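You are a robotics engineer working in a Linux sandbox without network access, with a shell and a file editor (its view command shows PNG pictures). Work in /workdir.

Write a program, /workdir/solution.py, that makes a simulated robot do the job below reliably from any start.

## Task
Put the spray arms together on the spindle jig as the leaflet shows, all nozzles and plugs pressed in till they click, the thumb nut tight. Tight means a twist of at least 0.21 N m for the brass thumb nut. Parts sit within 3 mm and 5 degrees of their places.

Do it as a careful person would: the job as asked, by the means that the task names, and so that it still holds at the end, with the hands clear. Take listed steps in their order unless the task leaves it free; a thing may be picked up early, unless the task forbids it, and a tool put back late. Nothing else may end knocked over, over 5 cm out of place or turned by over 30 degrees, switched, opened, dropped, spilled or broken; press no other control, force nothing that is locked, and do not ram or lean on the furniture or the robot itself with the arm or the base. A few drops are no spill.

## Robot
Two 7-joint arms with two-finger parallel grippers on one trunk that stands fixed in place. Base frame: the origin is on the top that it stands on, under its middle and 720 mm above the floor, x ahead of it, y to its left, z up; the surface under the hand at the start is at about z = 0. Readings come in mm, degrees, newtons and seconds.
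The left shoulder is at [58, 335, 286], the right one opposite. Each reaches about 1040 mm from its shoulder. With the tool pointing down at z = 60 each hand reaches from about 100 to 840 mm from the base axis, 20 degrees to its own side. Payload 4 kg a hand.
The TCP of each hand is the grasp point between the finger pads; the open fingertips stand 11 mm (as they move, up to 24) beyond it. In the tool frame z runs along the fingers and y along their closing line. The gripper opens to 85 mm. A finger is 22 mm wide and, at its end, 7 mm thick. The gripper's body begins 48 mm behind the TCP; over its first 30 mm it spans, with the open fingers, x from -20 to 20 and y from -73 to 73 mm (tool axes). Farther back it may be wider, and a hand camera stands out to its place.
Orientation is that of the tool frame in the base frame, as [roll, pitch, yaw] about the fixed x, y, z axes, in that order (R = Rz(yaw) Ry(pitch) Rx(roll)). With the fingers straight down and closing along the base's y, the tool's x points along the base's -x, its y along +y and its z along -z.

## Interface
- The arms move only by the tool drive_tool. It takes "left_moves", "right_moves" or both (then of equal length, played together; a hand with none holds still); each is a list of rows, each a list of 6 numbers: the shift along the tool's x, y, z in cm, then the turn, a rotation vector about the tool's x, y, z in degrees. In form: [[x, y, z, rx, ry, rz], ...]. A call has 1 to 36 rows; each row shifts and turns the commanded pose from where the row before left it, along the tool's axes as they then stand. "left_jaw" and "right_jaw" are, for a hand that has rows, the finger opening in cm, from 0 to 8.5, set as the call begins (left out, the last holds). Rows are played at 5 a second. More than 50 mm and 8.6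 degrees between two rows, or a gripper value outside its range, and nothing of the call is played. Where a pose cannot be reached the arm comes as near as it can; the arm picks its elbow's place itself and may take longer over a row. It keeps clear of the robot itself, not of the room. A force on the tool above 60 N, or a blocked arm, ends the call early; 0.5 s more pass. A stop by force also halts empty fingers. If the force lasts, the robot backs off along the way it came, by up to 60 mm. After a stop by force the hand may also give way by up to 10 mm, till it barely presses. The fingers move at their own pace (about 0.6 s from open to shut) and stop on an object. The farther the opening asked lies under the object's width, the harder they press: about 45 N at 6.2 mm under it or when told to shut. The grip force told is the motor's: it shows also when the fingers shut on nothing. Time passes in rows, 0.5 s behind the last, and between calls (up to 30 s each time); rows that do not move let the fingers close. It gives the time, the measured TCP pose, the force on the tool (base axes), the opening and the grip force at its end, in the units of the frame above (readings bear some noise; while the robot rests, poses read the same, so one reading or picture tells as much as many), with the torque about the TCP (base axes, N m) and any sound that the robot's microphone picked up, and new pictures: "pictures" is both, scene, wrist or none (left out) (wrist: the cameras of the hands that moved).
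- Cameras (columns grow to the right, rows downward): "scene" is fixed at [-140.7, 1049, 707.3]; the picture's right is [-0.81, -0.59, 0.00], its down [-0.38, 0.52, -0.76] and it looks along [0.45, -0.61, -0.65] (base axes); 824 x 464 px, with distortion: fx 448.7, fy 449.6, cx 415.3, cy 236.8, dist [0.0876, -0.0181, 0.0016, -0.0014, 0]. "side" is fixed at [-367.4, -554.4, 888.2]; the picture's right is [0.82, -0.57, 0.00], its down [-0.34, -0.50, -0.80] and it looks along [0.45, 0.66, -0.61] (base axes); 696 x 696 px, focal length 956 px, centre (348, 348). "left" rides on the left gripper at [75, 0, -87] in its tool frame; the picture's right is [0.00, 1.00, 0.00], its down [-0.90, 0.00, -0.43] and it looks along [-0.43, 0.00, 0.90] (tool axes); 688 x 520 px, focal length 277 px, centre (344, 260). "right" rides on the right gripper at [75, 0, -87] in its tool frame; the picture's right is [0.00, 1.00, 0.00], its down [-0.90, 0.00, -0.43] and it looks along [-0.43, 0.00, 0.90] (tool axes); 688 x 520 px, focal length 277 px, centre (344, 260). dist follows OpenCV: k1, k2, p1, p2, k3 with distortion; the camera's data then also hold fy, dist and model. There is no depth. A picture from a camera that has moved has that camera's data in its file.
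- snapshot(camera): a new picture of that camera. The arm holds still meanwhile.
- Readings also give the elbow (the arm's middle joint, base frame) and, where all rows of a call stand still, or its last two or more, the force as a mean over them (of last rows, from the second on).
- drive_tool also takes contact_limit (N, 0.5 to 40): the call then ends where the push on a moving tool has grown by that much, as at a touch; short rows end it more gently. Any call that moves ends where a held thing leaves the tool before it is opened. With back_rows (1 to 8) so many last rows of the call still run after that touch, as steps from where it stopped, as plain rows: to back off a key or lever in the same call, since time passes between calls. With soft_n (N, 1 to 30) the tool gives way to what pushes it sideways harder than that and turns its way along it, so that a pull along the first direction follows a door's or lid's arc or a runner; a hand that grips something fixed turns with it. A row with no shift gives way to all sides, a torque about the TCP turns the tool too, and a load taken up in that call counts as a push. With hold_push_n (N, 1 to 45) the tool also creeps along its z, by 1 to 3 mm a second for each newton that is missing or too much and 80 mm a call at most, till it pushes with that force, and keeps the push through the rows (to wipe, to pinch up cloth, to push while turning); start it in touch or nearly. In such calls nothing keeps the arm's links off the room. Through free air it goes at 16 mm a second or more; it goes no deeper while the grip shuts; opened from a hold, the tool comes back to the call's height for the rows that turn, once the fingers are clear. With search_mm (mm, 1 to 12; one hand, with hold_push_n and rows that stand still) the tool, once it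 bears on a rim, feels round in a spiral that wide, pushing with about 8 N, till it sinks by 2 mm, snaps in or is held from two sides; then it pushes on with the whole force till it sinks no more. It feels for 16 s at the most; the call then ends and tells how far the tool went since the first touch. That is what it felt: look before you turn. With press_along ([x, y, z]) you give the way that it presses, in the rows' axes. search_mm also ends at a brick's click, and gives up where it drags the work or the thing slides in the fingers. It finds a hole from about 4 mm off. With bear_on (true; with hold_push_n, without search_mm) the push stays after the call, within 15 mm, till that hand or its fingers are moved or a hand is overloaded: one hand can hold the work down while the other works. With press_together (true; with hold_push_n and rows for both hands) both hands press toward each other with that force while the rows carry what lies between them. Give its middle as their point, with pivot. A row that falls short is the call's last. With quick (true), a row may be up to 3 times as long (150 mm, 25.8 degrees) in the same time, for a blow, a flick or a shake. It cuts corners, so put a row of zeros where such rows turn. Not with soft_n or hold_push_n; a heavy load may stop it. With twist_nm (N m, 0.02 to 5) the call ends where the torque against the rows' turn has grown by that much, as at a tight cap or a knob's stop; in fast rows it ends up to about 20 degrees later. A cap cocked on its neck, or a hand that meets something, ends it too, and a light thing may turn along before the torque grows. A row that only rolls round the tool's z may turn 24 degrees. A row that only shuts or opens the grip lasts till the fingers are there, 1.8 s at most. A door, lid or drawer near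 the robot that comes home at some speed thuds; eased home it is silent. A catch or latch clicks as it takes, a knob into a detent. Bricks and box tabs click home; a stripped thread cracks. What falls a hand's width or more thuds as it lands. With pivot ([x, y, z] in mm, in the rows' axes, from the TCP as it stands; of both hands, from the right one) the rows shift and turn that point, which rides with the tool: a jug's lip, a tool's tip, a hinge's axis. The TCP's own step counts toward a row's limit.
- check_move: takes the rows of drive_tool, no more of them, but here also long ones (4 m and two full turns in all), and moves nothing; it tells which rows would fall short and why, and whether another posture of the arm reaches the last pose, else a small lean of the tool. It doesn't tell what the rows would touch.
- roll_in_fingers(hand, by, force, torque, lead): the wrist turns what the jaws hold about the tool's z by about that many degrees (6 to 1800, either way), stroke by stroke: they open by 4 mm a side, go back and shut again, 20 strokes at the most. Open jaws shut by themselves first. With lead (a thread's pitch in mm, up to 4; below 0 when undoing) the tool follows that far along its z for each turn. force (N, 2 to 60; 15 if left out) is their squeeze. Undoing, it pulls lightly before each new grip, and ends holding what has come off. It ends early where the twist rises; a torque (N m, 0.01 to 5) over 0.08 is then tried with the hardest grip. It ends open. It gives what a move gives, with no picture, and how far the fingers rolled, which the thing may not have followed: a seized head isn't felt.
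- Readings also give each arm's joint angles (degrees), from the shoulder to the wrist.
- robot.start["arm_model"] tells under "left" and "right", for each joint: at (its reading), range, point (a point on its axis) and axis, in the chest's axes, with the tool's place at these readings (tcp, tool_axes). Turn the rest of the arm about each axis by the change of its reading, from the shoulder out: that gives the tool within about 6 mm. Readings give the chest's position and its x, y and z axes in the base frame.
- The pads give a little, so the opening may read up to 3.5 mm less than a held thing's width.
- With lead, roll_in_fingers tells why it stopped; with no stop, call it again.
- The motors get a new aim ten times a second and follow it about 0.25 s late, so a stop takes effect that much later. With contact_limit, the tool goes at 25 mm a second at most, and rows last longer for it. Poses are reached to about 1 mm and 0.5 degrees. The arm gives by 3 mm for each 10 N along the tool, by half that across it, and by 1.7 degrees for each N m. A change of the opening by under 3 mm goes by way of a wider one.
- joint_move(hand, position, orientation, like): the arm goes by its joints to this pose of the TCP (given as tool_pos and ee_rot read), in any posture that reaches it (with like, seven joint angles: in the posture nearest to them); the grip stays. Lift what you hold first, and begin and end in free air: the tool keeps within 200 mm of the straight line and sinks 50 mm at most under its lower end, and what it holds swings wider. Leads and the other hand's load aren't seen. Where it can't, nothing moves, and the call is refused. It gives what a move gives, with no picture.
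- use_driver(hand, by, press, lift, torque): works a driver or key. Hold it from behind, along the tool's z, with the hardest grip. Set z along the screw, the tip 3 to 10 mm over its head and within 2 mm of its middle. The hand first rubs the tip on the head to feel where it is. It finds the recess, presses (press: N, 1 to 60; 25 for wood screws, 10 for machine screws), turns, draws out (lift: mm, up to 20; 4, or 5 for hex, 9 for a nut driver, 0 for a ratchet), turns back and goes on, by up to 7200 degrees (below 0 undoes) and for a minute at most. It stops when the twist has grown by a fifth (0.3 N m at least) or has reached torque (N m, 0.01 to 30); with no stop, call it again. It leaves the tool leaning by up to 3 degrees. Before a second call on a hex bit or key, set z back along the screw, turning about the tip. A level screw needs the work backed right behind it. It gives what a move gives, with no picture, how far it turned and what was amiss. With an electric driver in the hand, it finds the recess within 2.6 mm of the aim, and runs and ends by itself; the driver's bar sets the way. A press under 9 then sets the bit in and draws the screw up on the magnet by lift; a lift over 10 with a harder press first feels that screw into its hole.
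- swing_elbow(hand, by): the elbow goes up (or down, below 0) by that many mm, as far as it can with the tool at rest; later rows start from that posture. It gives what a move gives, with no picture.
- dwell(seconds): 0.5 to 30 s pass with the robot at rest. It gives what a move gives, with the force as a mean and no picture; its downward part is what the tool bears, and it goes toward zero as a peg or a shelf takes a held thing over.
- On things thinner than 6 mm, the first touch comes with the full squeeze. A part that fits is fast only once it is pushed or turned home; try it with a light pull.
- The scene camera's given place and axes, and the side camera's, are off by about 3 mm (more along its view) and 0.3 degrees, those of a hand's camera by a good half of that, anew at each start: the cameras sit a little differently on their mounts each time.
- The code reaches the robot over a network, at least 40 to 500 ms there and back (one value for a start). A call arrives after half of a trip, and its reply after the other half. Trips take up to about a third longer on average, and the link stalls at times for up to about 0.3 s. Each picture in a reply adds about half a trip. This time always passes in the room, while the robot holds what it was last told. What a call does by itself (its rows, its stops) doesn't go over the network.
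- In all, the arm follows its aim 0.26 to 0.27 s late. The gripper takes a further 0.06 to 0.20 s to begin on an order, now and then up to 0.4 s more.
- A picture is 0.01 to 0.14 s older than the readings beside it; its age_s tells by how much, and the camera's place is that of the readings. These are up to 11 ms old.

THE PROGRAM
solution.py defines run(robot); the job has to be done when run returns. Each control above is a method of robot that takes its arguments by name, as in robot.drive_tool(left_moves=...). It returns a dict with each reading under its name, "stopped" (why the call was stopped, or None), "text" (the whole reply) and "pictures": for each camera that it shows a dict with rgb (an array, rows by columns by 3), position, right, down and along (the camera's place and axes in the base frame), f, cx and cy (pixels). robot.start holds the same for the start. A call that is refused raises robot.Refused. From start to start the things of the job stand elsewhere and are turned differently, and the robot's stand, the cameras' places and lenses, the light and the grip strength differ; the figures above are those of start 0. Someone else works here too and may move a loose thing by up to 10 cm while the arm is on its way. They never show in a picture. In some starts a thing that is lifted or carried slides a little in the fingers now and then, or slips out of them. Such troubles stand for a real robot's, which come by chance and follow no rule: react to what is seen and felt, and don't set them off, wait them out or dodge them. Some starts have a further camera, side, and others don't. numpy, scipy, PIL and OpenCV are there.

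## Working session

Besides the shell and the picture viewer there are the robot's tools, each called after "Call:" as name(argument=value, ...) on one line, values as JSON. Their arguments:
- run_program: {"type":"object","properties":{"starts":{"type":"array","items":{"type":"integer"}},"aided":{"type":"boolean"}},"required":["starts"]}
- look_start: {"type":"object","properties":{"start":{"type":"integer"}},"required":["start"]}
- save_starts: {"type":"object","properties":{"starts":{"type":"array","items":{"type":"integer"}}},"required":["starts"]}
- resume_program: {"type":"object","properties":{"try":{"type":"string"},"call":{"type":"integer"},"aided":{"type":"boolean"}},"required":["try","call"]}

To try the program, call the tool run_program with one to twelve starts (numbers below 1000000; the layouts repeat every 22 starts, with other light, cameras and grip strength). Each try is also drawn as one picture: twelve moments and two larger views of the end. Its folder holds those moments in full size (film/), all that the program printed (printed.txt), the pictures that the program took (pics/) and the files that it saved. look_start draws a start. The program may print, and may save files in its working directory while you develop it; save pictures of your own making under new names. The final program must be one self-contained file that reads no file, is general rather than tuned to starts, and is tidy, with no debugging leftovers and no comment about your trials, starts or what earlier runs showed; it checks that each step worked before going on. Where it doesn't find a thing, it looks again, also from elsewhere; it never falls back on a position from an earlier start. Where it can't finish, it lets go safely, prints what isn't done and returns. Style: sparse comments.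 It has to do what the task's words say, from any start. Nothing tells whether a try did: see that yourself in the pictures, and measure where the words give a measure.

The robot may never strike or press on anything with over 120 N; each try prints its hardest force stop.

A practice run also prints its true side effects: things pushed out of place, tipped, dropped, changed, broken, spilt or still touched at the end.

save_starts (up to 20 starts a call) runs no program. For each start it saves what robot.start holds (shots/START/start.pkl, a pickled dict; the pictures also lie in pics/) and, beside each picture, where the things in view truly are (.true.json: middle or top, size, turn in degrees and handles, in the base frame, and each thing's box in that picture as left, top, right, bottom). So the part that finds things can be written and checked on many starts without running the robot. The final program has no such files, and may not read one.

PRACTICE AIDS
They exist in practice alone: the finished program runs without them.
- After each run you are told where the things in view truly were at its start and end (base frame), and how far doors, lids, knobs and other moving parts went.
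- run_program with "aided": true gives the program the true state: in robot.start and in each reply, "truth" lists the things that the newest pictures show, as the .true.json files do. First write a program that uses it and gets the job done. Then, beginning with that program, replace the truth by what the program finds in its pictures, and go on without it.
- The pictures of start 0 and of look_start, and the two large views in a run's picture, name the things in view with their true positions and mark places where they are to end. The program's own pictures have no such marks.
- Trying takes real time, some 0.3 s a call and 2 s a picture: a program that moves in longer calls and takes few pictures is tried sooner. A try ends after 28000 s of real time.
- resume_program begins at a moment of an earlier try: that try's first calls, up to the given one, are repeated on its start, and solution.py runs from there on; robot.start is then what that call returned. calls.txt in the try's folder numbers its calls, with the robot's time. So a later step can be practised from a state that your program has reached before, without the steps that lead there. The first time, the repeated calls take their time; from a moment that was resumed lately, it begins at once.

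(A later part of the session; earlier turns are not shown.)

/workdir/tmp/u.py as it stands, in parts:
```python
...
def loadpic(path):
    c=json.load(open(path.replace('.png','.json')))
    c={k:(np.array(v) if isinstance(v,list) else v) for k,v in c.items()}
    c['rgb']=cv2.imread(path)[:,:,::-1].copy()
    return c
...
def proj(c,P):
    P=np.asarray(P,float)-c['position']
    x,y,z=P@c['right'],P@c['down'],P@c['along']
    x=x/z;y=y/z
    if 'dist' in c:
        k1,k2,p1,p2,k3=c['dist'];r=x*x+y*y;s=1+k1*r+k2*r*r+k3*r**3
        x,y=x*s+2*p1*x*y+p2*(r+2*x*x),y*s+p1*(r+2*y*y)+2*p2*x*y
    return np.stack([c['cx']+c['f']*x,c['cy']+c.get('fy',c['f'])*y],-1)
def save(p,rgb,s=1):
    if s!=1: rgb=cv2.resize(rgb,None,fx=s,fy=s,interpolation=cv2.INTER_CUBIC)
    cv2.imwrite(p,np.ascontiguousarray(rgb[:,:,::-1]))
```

View /workdir/tmp/leaf.png

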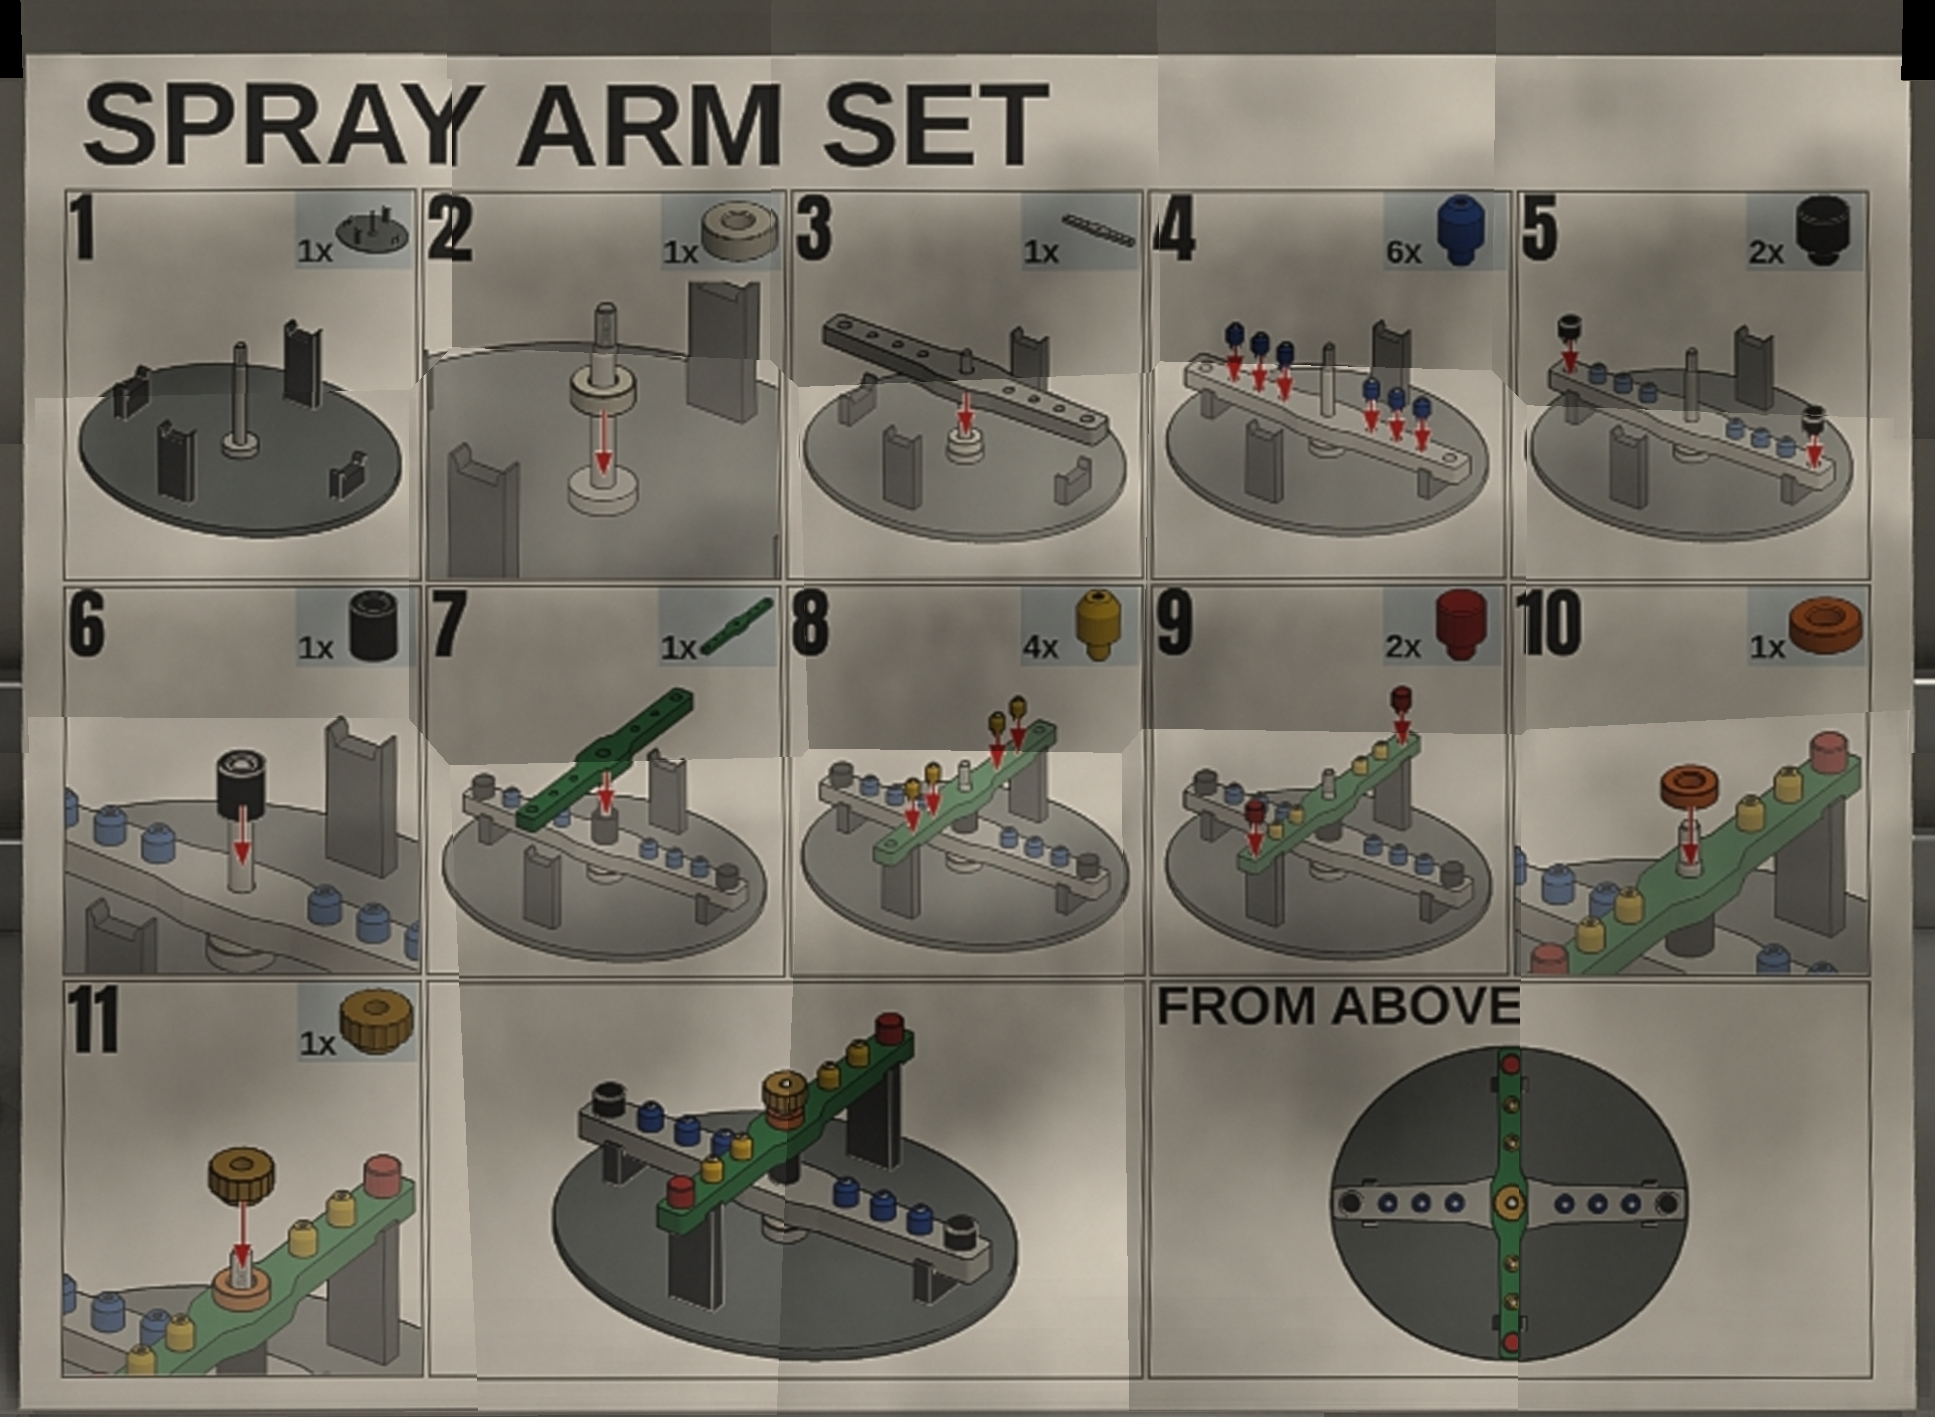

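```bash
cd /workdir/tmp; python3 - <<'E'
from u import *
ims=[loadpic(f'/workdir/runs/003_start0/pics/{n:03d}_left.png')['rgb'] for n in (23,24,25,27,28,30,31,32)]
save('a.png',np.vstack([np.hstack(ims[0:2]),np.hstack(ims[2:4])]))
save('b.png',np.vstack([np.hstack(ims[4:6]),np.hstack(ims[6:8])]))
E
```

```text
(no output)
```

View /workdir/tmp/a.png

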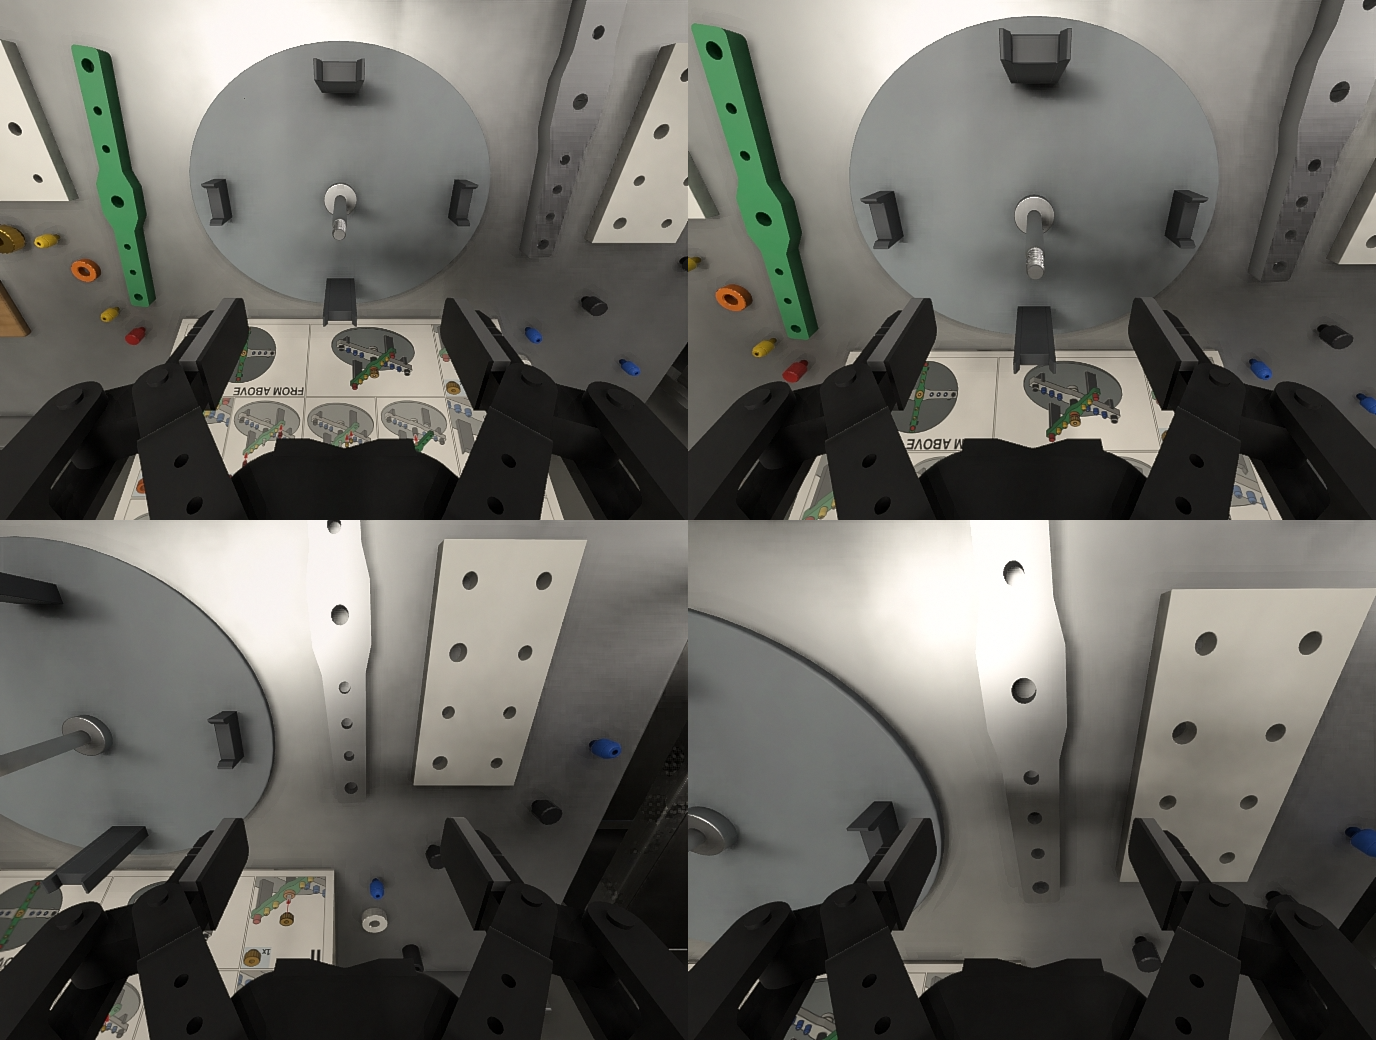

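View /workdir/tmp/b.png

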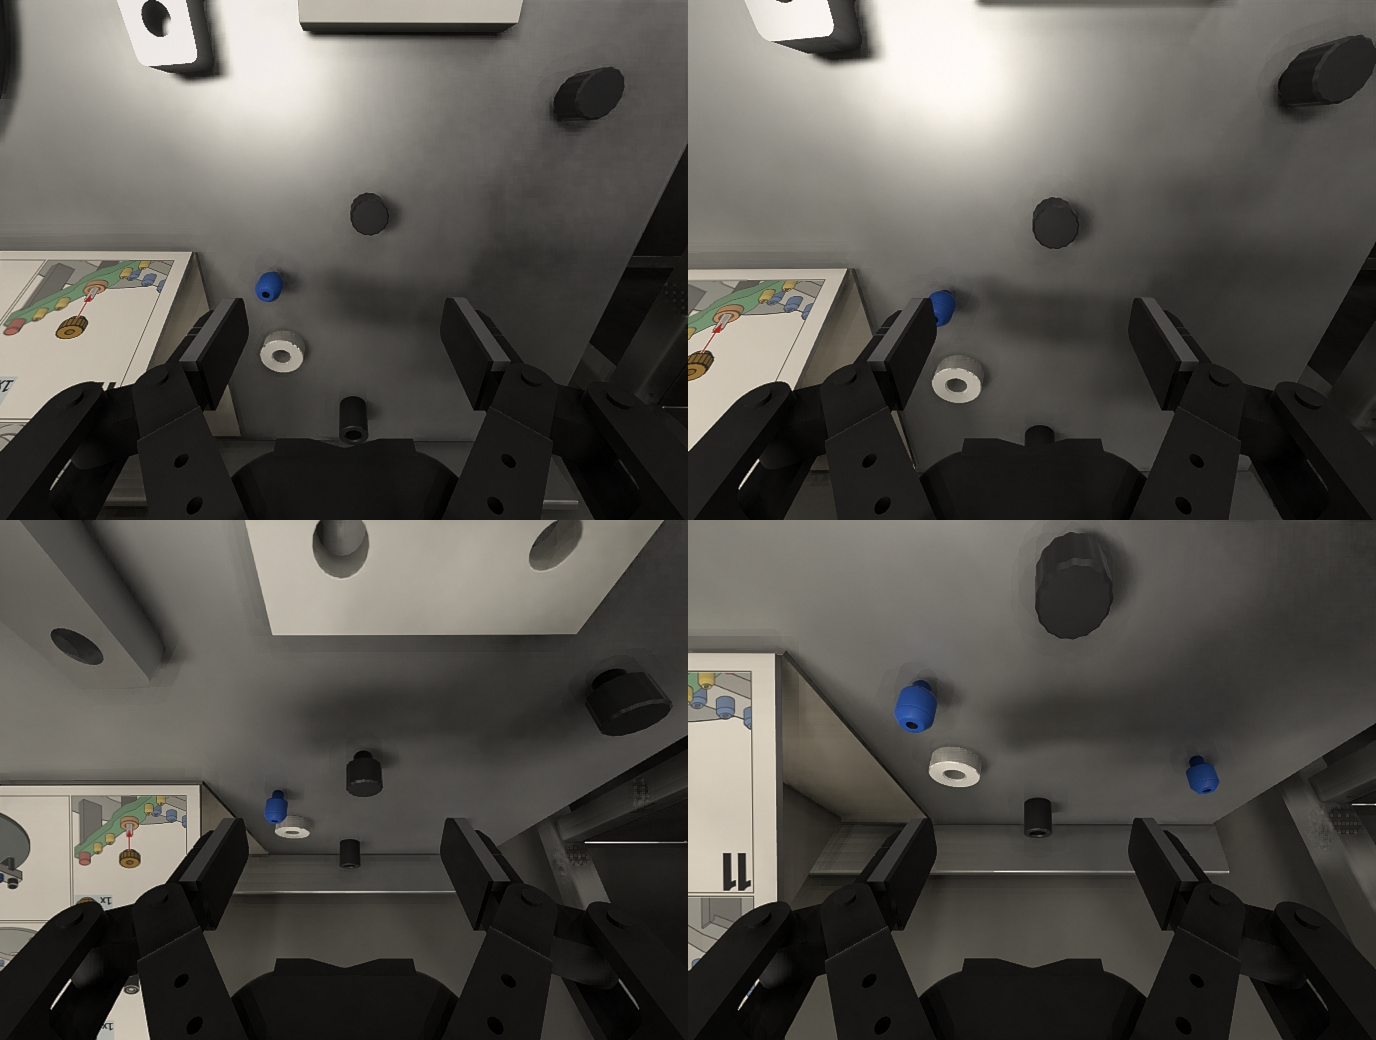

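```bash
cd /workdir
cat > lib0.py <<'E'
import numpy as np
from scipy.spatial.transform import Rotation as Rot

DOWN = np.diag([-1.0, 1.0, -1.0])
def ori(yaw=0, tilt=0):
    return Rot.from_euler('z', yaw, degrees=True).as_matrix() @ Rot.from_euler('y', -tilt, degrees=True).as_matrix() @ DOWN

class Hand:
    def __init__(s, robot, name):
        s.r, s.n = robot, name
        s.take(robot.start)
        s.cp, s.cR = s.p.copy(), s.R.copy()
    def take(s, o):
        s.o = o
        s.p = np.array(o[s.n + '_tool_pos'], float)
        s.R = Rot.from_euler('xyz', o[s.n + '_ee_rot'], degrees=True).as_matrix()
        s.f = np.array(o[s.n + '_ft_force']); s.gap = o[s.n + '_finger_gap']; s.q = o[s.n + '_joint angles']
    def rows(s, p, R, step=40):
        rv = Rot.from_matrix(s.cR.T @ R).as_rotvec()
        n = int(max(1, np.ceil(np.linalg.norm(p - s.cp) / step), np.ceil(np.degrees(np.linalg.norm(rv)) / 8)))
        rows = []
        for i in range(n):
            Ri = s.cR @ Rot.from_rotvec(rv * i / n).as_matrix()
            rows.append([float(x) for x in np.r_[Ri.T @ (p - s.cp) / n / 10, np.degrees(rv) / n]])
        return rows
    def go(s, p=None, R=None, step=40, rest=0, **kw):
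        p = s.cp if p is None else np.array(p, float); R = s.cR if R is None else R
        rows = s.rows(p, R, step) + [[0] * 6] * rest
        if 'jaw' in kw: kw[s.n + '_jaw'] = kw.pop('jaw') / 10
        o = s.r.drive_tool(**{s.n + '_moves': rows}, **kw)
        s.take(o); s.cp, s.cR = p, R
        print('go', s.n[0], p.round(1), (s.p - p).round(1), np.round(np.degrees(Rot.from_matrix(s.R @ R.T).as_rotvec()), 1), s.f, s.gap, s.q, o['stopped'], o['t'])
        extra = [l for l in o['text'].split('\n') if not l.startswith(('left_', 'right_', 't:', 'chest', 'left joints', 'right joints', 'truth'))]
        if extra: print('   TEXT', extra)
        return o
E
cat lib0.py > solution.py; cat >> solution.py <<'E'

def run(robot):
    L = Hand(robot, 'left'); R = Hand(robot, 'right')
    L.go([380, 500, 250], ori(0, 0))
    L.go(); L.go(rest=5)
    for i in range(4):
        L.go(L.cp + (np.array([380, 500, 250]) - L.p))
    for d in ([0.3,0,0],[0.3,0,0],[0.3,0,0],[-0.3,0,0],[-0.3,0,0],[-0.3,0,0],[0,0.5,0],[0,0.5,0],[0,-0.5,0],[0,-0.5,0],[0,0,-1],[0,0,1]):
        L.go(L.cp + d)
    print(robot.check_move(left_moves=L.rows(np.array([200,330,100.]), ori(0,0))))
    print(robot.check_move(left_moves=L.rows(np.array([400,330,200.]), ori(0,0))))
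    L.go([330, 420, 150], ori(0, 0), pictures='wrist')
    L.go([330, 220, 150], ori(0, 0), pictures='wrist')
    L.go([380, 320, 150], ori(0, 0), pictures='wrist')
    L.go([380, 320, 160], ori(-90, 0), pictures='wrist')
    L.go([320, 400, 150], ori(-90, 40), pictures='wrist')
    L.go([300, 460, 90], ori(-90, 45), pictures='wrist')
    L.go([320, 460, 200], ori(-90, 0))
    L.go([340, 320, 200], ori(0, 0))
    L.go([340, 260, 160], ori(90, 0), pictures='wrist')
    L.go([340, 260, 160], ori(0, 0))
    L.go([400, 560, 260], ori(0, 0))
    R.go([400, -10, 60], ori(0, 0), pictures='wrist')
    R.go([340, -40, 60], ori(0, 30), pictures='wrist')
    R.go([330, 40, 70], ori(0, 0), pictures='wrist')
    R.go([330, 40, 200], ori(0, 0))
    R.go([330, 200, 330], ori(90, 70), pictures='both')
    L.go([400, 560, 260], ori(90, 0))
    R.go(pictures='both')
    L.go(jaw=16, rest=3)
    R.go(pictures='both')
    L.go([400, 560, 260], ori(0, 0), pictures='wrist')
    R.go(pictures='both')
    L.go([400, 650, 300], ori(70, 50), pictures='wrist', jaw=85)
    L.go([400, 600, 400], ori(45, 85), pictures='wrist')
    L.go([450, 450, 450], ori(0, 90), pictures='wrist')
E
```

```text
(no output)
```

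Call:
run_program(starts=[0])

```text
start 0: the program ran to its end; ended at 85 s after 46 calls; force stops 0; side effects: none; picture: runs/004_start0/film.png
truly, at the start (base frame, mm): wash arm middle [205.0, 538.0, 9.0], turned 4.0 degrees; rinse arm middle [298.0, 86.0, 8.0], turned -8.0 degrees; bearing bush middle [541.0, 581.0, 6.0], turned -140.0 degrees; spacer sleeve middle [609.0, 636.0, 14.0], turned -97.0 degrees; thrust ring middle [385.0, 10.0, 5.0], turned 40.0 degrees; wash nozzle middle [49.0, 638.0, 12.0], turned -171.0 degrees; wash nozzle middle [478.0, 579.0, 12.0], turned 77.0 degrees; wash nozzle middle [537.0, 737.0, 12.0], turned 3.0 degrees; large end plug middle [429.0, 641.0, 12.0], turned -106.0 degrees; wash nozzle middle [118.0, 695.0, 12.0], turned -39.0 degrees; wash nozzle middle [77.0, 744.0, 12.0], turned 91.0 degrees; wash nozzle middle [306.0, 774.0, 12.0], turned 154.0 degrees; large end plug middle [372.0, 741.0, 12.0], turned 174.0 degrees; rinse nozzle middle [343.0, -10.0, 12.0], turned 90.0 degrees; small end plug middle [73.0, -42.0, 12.0], turned 66.0 degrees; small end plug middle [479.0, 47.0, 12.0], turned -89.0 degrees
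truly, at the end (base frame, mm): wash arm middle [205.0, 538.0, 9.0], turned 4.0 degrees; rinse arm middle [298.0, 86.0, 8.0], turned -8.0 degrees; bearing bush middle [541.0, 581.0, 6.0], turned -140.0 degrees; thrust ring middle [385.0, 10.0, 5.0], turned 40.0 degrees; wash nozzle middle [49.0, 638.0, 12.0], turned -171.0 degrees; wash nozzle middle [478.0, 579.0, 12.0], turned 77.0 degrees; wash nozzle middle [537.0, 737.0, 12.0], turned 3.0 degrees; large end plug middle [429.0, 641.0, 12.0], turned -106.0 degrees; wash nozzle middle [118.0, 695.0, 12.0], turned -39.0 degrees; wash nozzle middle [77.0, 744.0, 12.0], turned 91.0 degrees; wash nozzle middle [306.0, 774.0, 12.0], turned 154.0 degrees; large end plug middle [372.0, 741.0, 12.0], turned 174.0 degrees; rinse nozzle middle [343.0, -10.0, 12.0], turned 90.0 degrees; small end plug middle [73.0, -42.0, 12.0], turned 66.0 degrees; small end plug middle [479.0, 47.0, 12.0], turned -89.0 degrees; rinse nozzle middle [21.0, 214.0, 12.0], turned -74.0 degrees
4.9, -4.6, 52.0, -175.1] None 42.5
go l [340. 260. 160.] [ 0.2 18.6 11.5] [  0.2  -0.1 -27.3] [-0.1  0.3 -0.3] 85.1 [67.8, 62.0, 116.8, 128.0, -52.1, 91.2, -175.3] None 45.5
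   TEXT ['left hand out of reach, approached as far as the arm can: row 9 (row 9: the arm would meet the other arm; short by 4.0 mm and 5.0 degrees)']
go l [340. 260. 160.] [-0.5 17.4 12. ] [  0.    0.2 -27.2] [-0.1 -0.2  0. ] 85.1 [75.3, 41.1, 101.4, 127.9, -43.5, 68.9, -104.3] None 49.0
go l [400. 560. 260.] [132.  -41.9  12.8] [ -0.    0.3 -27.3] [-0.2 -0.5 -0.2] 85.1 [15.3, 44.8, 77.3, 75.9, -43.2, 91.4, -96.9] None 51.7
go r [400. -10.  60.] [-0.4 -0.1 -0.3] [-0. -0.  0.] [ 0.5 -0.9  0.6] 85.2 [42.2, 39.3, -1.3, 101.1, 1.2, 39.6, 135.8] None 53.8
go r [340. -40.  60.] [ 0.4 -0.8 -0.9] [ 0.1  0.1 -0.1] [ 0.1 -0.5  0.1] 85.2 [96.9, 40.7, 42.9, 132.4, 15.9, 1.8, 99.1] None 55.8
go r [330.  40.  70.] [-0.8  0.1 -0.1] [-0.1 -0.2  0.1] [-0.4  0.5  0.2] 85.2 [54.7, 37.4, 1.1, 102.6, -0.7, 40.0, 126.8] None 57.8
go r [330.  40. 200.] [-0.5  0.5  0.6] [ 0.  -0.1  0.1] [-0.3 -0.4  0.7] 85.2 [54.6, 25.9, 1.1, 93.5, -0.4, 60.6, 126.7] None 59.8
go r [330. 200. 330.] [0.1 0.2 2. ] [ 0.  -0.3 -0.1] [0.8 0.1 0.5] 85.2 [-3.1, 40.4, -67.4, 116.3, 50.6, -14.2, 176.4] None 63.5
go l [400. 560. 260.] [130.3 -42.4  12.3] [  0.3  -0.1 -27.3] [ 0.4 -0.1 -0.2] 85.1 [16.9, 58.7, 101.3, 77.1, -60.8, 106.0, -175.1] None 67.2
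go r [330. 200. 330.] [ 0.4 -0.2  1.4] [ 0.  -0.2 -0.3] [ 0.2  0.2 -0.6] 85.2 [-3.0, 40.3, -67.2, 116.4, 50.4, -14.3, 176.5] None 68.2
go l [400. 560. 260.] [130.4 -42.8  12.1] [  0.2  -0.  -27.1] [-0.7  0.1 -0.1] 16.7 [16.9, 58.6, 101.2, 77.0, -60.8, 106.0, -175.4] None 70.9
go r [330. 200. 330.] [ 0.4 -0.2  1.4] [ 0.  -0.2 -0.3] [0.2 0.5 0.2] 85.2 [-3.0, 40.3, -67.2, 116.4, 50.4, -14.4, 176.5] None 72.0
go l [400. 560. 260.] [130.6 -43.2  11.4] [ -0.1  -0.2 -27.4] [-0.3  0.2 -0.1] 16.7 [16.8, 49.0, 85.5, 76.9, -49.2, 95.3, -92.3] None 75.6
go r [330. 200. 330.] [ 0.4 -0.1  1.4] [ 0.  -0.2 -0.3] [0.1 1.  0.3] 85.2 [-3.0, 40.3, -67.2, 116.4, 50.4, -14.4, 176.5] None 76.9
go l [400. 650. 300.] [171.7 -52.7  12.8] [  0.2   0.1 -27.3] [0.2 0.4 0.8] 85.1 [37.7, 55.7, 107.1, 113.8, -88.9, 53.0, -128.4] None 80.5
go l [400. 600. 400.] [148.8 -48.1  12. ] [  0.3   0.2 -26.8] [ 0.   0.  -0.2] 85.1 [29.6, 52.3, 109.3, 140.2, -136.0, 91.2, -71.9] None 82.8
go l [450. 450. 450.] [ 73.2 -54.1  11.6] [ -0.1  -0.2 -27.1] [-0.7 -1.2 -0.2] 85.1 [10.3, 20.2, 73.8, 130.9, -104.0, 103.9, -45.1] None 85.0
```

```bash
cd /workdir/runs/004_start0; head -36 printed.txt | cut -c1-330; ls pics/*.png | tr '\n' ' '
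```

```text
go l [380. 500. 250.] [ 1.2 -0.5 -3.5] [ 0.2 -0.1  0. ] [ 0.5 -0.5  0.2] 85.1 [-14.3, 11.2, 16.4, 106.1, -3.4, 63.0, -148.1] None 1.5
go l [380. 500. 250.] [ 1.5  0.  -3.6] [0. 0. 0.] [ 0.4 -0.5  0.1] 85.1 [-14.4, 11.3, 16.4, 106.0, -3.5, 63.2, -147.9] None 2.6
go l [380. 500. 250.] [ 1.5  0.  -3.5] [0. 0. 0.] [ 0.5 -0.9 -0.1] 85.1 [-14.4, 11.3, 16.4, 106.0, -3.5, 63.2, -147.9] None 4.7
go l [378.5 500.  253.5] [ 0.3  0.  -1.9] [0. 0. 0.] [ 0.  -0.7 -0.7] 85.1 [-14.4, 10.7, 16.5, 105.7, -3.3, 64.0, -147.9] None 5.8
go l [379.7 500.  251.9] [ 0.4 -0.4 -1.9] [0. 0. 0.] [-1.  -0.6 -0.6] 85.1 [-14.3, 11.0, 16.5, 105.7, -3.4, 63.9, -148.0] None 6.9
go l [379.6 500.4 251.9] [-0.1  0.5 -0.5] [0. 0. 0.] [-0.3 -1.1  0.3] 85.1 [-14.5, 10.8, 16.5, 105.6, -3.4, 64.0, -147.8] None 7.9
go l [380.1 499.5 250.5] [ 0.3  0.4 -0.6] [0. 0. 0.] [0.3 0.  0.1] 85.1 [-14.3, 11.0, 16.5, 105.7, -3.4, 63.8, -148.0] None 9.0
go l [380.4 499.5 250.5] [ 0.   0.6 -0.5] [0. 0. 0.] [-0.4  0.  -0.2] 85.1 [-14.3, 11.0, 16.5, 105.7, -3.4, 63.8, -147.9] None 10.1
go l [380.7 499.5 250.5] [ 0.3 -0.7 -0.5] [0. 0. 0.] [0.1 0.  1.2] 85.1 [-14.2, 11.0, 16.4, 105.7, -3.4, 63.8, -148.1] None 11.2
go l [381.  499.5 250.5] [-0.1 -0.6 -0.6] [0. 0. 0.] [ 0.3 -0.8 -0.2] 85.1 [-14.2, 11.0, 16.4, 105.7, -3.4, 63.8, -148.1] None 12.2
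go l [380.7 499.5 250.5] [ 0.3 -0.6 -0.6] [0. 0. 0.] [-0.7  0.3  0.9] 85.1 [-14.2, 11.0, 16.4, 105.7, -3.4, 63.8, -148.1] None 13.3
go l [380.4 499.5 250.5] [ 0.6 -0.6 -0.6] [0. 0. 0.] [ 1.   0.  -0.5] 85.1 [-14.2, 11.0, 16.4, 105.7, -3.4, 63.8, -148.1] None 14.4
go l [380.1 499.5 250.5] [ 0.9 -0.6 -0.6] [0. 0. 0.] [ 0.2 -0.2  0.1] 85.1 [-14.2, 11.0, 16.4, 105.7, -3.4, 63.8, -148.1] None 15.5
go l [380.1 500.  250.5] [ 0.1 -0.1 -0.7] [0. 0. 0.] [-0.4  1.  -0.7] 85.1 [-14.4, 11.0, 16.5, 105.7, -3.4, 63.8, -147.9] None 16.6
go l [380.1 500.5 250.5] [ 0.2 -0.7 -0.6] [0. 0. 0.] [-0.4 -0.3 -0.8] 85.1 [-14.3, 11.0, 16.5, 105.7, -3.4, 63.8, -147.9] None 17.6
go l [380.1 500.  250.5] [ 0.2 -0.2 -0.6] [0. 0. 0.] [-0.7  0.8  0.2] 85.1 [-14.3, 11.0, 16.5, 105.7, -3.4, 63.8, -147.9] None 18.7
go l [380.1 499.5 250.5] [ 0.7 -0.6 -0.6] [0. 0. 0.] [-0.1 -1.   0.1] 85.1 [-14.2, 11.0, 16.4, 105.7, -3.4, 63.8, -148.1] None 19.8
go l [380.1 499.5 249.5] [ 0.2  0.4 -0.8] [0. 0. 0.] [-0.5 -0.2  0.5] 85.1 [-14.4, 11.0, 16.5, 105.9, -3.5, 63.6, -147.9] None 20.9
go l [380.1 499.5 250.5] [ 0.   0.4 -0.7] [0. 0. 0.] [-0.5  0.   0.7] 85.1 [-14.3, 11.0, 16.5, 105.8, -3.4, 63.7, -147.9] None 22.0
{'stopped': None, 'text': 'left hand would fall short: row 7, 8 (row 7: joint 4 at its end (1 is at the shoulder); short by 31.0 mm and 0.0 degrees; no clear posture reaches the last pose from here; it does with the tool turned by [-11.0, 11.0, 0.0] degrees about the base axes)', 'left hand would fall short': 'row 7, 8 (row 7: j
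{'stopped': None, 'text': 'every row is in reach', 'every row is in reach': '', 'pictures': {}}
go l [330. 420. 150.] [-0.8  0.3  0.7] [0.1 0.  0. ] [-0.7  0.9  0.5] 85.1 [-7.2, 10.8, 13.3, 128.9, -3.7, 40.7, -156.9] None 24.5
go l [330. 220. 150.] [ 1.3 -0.7 -0.4] [0.3 0.  0. ] [ 0.5 -0.4  0.4] 85.1 [70.9, 17.9, 60.6, 128.6, -21.9, 44.6, -175.5] None 27.2
go l [380. 320. 150.] [-1.2  0.5 -0.1] [-0.1 -0.   0. ] [-0.2 -0.3  1.9] 85.1 [46.5, 21.1, 58.0, 124.3, -24.8, 46.9, -152.8] None 29.0
go l [380. 320. 160.] [ 0.4 -0.1  0.2] [ 0.1  0.2 -0.2] [ 0.3  0.4 -0.2] 85.1 [30.2, 15.2, 34.9, 122.6, -12.0, 45.7, -77.6] None 32.5
go l [320. 400. 150.] [ 0.  -0.1 -0.6] [ 0.1 -0.2  0.1] [ 0.5  0.6 -0.4] 85.1 [-33.0, 29.8, 18.0, 119.1, -34.8, 70.8, -15.5] None 34.8
go l [300. 460.  90.] [-0.5  0.  -0.3] [-0.2 -0.1 -0.1] [-0.4  0.9  0. ] 85.1 [-43.4, 44.2, 18.0, 111.8, -34.0, 73.1, -4.3] None 36.4
go l [320. 460. 200.] [-0.8 -0.2  0.7] [ 0.3 -0.2 -0. ] [-0.1  0.3  1. ] 85.1 [4.7, 5.6, 34.3, 123.5, -3.8, 51.7, -58.2] None 38.8
go l [340. 320. 200.] [-0.5 -0.2  0.3] [ 0.   0.1 -0.2] [-0.2  0.  -0.5] 85.1 [45.8, 4.9, 47.8, 124.9, -4.6, 52.0, -175.1] None 42.5
go l [340. 260. 160.] [ 0.2 18.6 11.5] [  0.2  -0.1 -27.3] [-0.1  0.3 -0.3] 85.1 [67.8, 62.0, 116.8, 128.0, -52.1, 91.2, -175.3] None 45.5
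   TEXT ['left hand out of reach, approached as far as the arm can: row 9 (row 9: the arm would meet the other arm; short by 4.0 mm and 5.0 degrees)']
go l [340. 260. 160.] [-0.5 17.4 12. ] [  0.    0.2 -27.2] [-0.1 -0.2  0. ] 85.1 [75.3, 41.1, 101.4, 127.9, -43.5, 68.9, -104.3] None 49.0
go l [400. 560. 260.] [132.  -41.9  12.8] [ -0.    0.3 -27.3] [-0.2 -0.5 -0.2] 85.1 [15.3, 44.8, 77.3, 75.9, -43.2, 91.4, -96.9] None 51.7
go r [400. -10.  60.] [-0.4 -0.1 -0.3] [-0. -0.  0.] [ 0.5 -0.9  0.6] 85.2 [42.2, 39.3, -1.3, 101.1, 1.2, 39.6, 135.8] None 53.8
go r [340. -40.  60.] [ 0.4 -0.8 -0.9] [ 0.1  0.1 -0.1] [ 0.1 -0.5  0.1] 85.2 [96.9, 40.7, 42.9, 132.4, 15.9, 1.8, 99.1] None 55.8
go r [330.  40.  70.] [-0.8  0.1 -0.1] [-0.1 -0.2  0.1] [-0.4  0.5  0.2] 85.2 [54.7, 37.4, 1.1, 102.6, -0.7, 40.0, 126.8] None 57.8
pics/000_left.png pics/000_right.png pics/000_scene.png pics/000_side.png pics/026_left.png pics/027_left.png pics/029_left.png pics/030_left.png pics/032_left.png pics/033_left.png pics/037_left.png pics/042_right.png pics/043_right.png pics/044_right.png pics/047_right.png pics/047_scene.png pics/049_right.png pics/049_scene.png pics/051_right.png pics/051_scene.png pics/052_left.png pics/053_right.png pics/053_scene.png pics/054_left.png pics/055_left.png pics/057_left.png 
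```

```bash
cd /workdir/tmp; cat >> u.py <<'E'
def sheet(run,names,out,cols=2,s=1,crop=None):
    ims=[]
    for n in names:
        im=loadpic(f'/workdir/runs/{run}/pics/{n}.png')['rgb']
        if crop: im=im[crop[1]:crop[3],crop[0]:crop[2]]
        im=cv2.resize(im,None,fx=s,fy=s,interpolation=cv2.INTER_CUBIC if s>1 else cv2.INTER_AREA)
        im=np.ascontiguousarray(im);cv2.putText(im,n,(3,14),0,0.5,(255,0,255),1);ims.append(im)
    grid(ims,out,cols)
def grid(ims,out,cols=2):
    h=max(i.shape[0] for i in ims);w=max(i.shape[1] for i in ims)
    rows=-(-len(ims)//cols);o=np.zeros((rows*h,cols*w,3),np.uint8)
    for k,i in enumerate(ims): o[k//cols*h:k//cols*h+i.shape[0],k%cols*w:k%cols*w+i.shape[1]]=i
    save(out,o)
E
python3 - <<'E'
from u import *
sheet('004_start0',['032_left','033_left','042_right','043_right','047_right','053_right'],'a.png')
sheet('004_start0',['052_left','054_left','055_left','057_left','049_scene','051_right'],'b.png',s=0.8)
E
```

```text
(no output)
```

View /workdir/tmp/a.png

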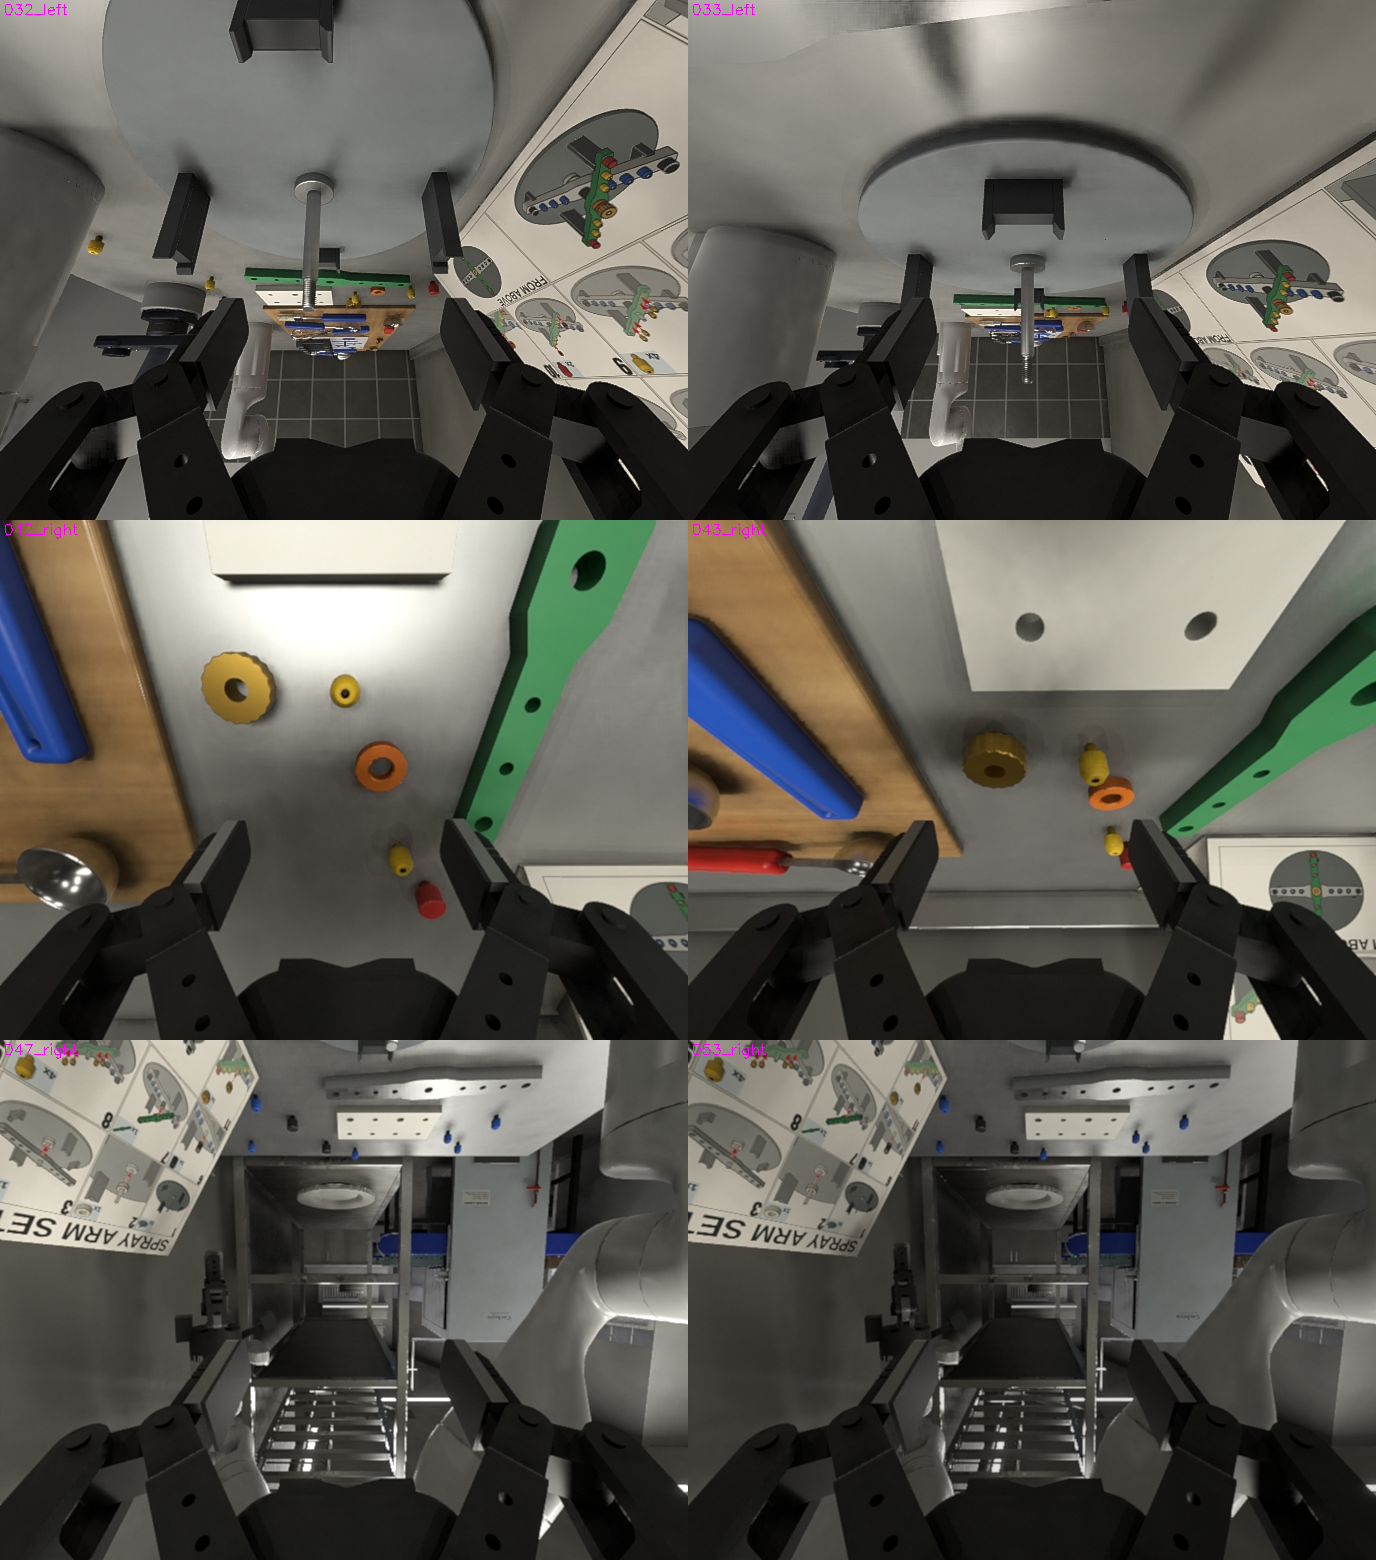

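View /workdir/tmp/b.png

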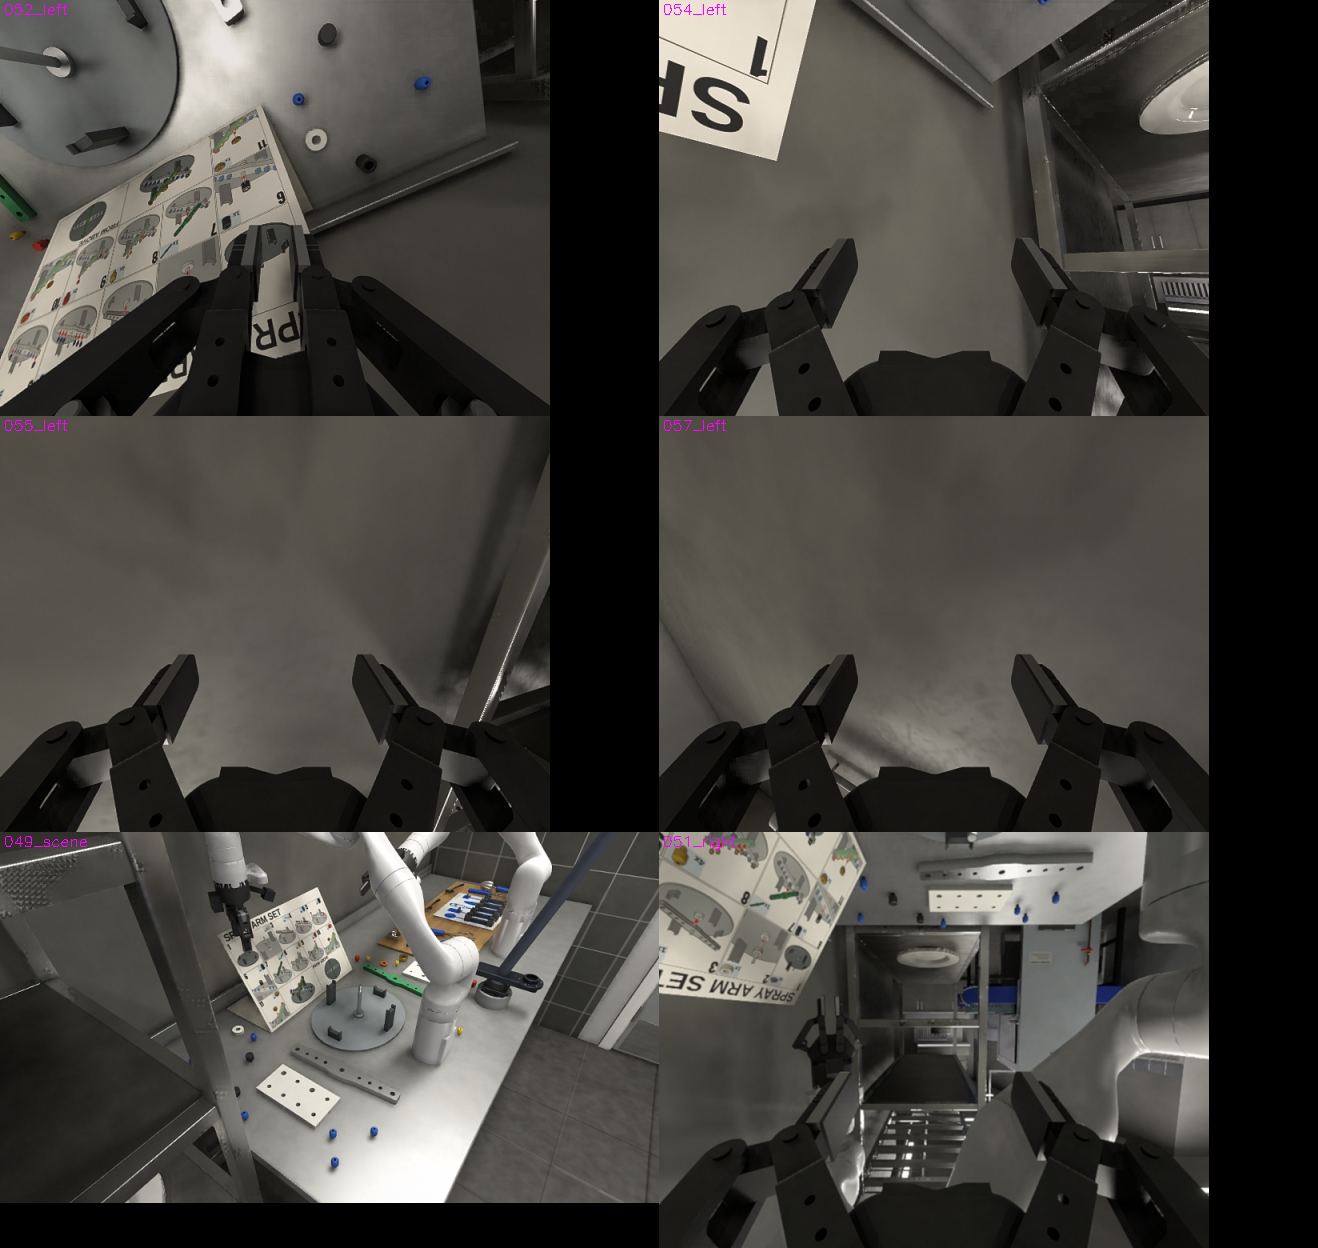

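```bash
cd /workdir/tmp; cat >> u.py <<'E'
def zoom(c,P,half=40,s=6,gamma=0.6,draw=None):
    u,v=np.round(proj(c,P)).astype(int) if len(P)==3 else P
    M=np.array([[s,0,-(u-half)*s+(s-1)/2],[0,s,-(v-half)*s+(s-1)/2]],float)
    im=cv2.warpAffine(c['rgb'],M,(2*half*s,2*half*s),flags=cv2.INTER_CUBIC)
    im=(255*(im/255.)**gamma).astype(np.uint8)
    if draw is not None:
        for x,y in draw: cv2.circle(im,(int(round((x*s+M[0,2])*16)),int(round((y*s+M[1,2])*16))),12,(255,0,0),-1,cv2.LINE_AA,4)
    else:
        for k in range(-(-(u-half)//10)*10,u+half,10):
            x=int(k*s+M[0,2]);cv2.line(im,(x,0),(x,6),(255,0,255));cv2.putText(im,str(k),(x-12,17),0,0.35,(255,0,255))
        for k in range(-(-(v-half)//10)*10,v+half,10):
            y=int(k*s+M[1,2]);cv2.line(im,(0,y),(6,y),(255,0,255));cv2.putText(im,str(k),(8,y+4),0,0.35,(255,0,255))
    return im
def pic(run,n):
    import glob
    return loadpic(glob.glob(f'/workdir/runs/{run:03d}_*/pics/{n:03d}_[lr]*.png')[0])
E
python3 - <<'E'
from u import *
a=pic(4,32);b=pic(4,33);c=pic(3,24);d=pic(4,30)
grid([zoom(b,(335,208),50,5),zoom(a,(284,40),60,4),zoom(c,(347,55),50,5),zoom(b,(340,345),50,5),zoom(a,(312,200),35,7),zoom(c,(347,350),35,7)],'a.png',3)
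E
```

```text
(no output)
```

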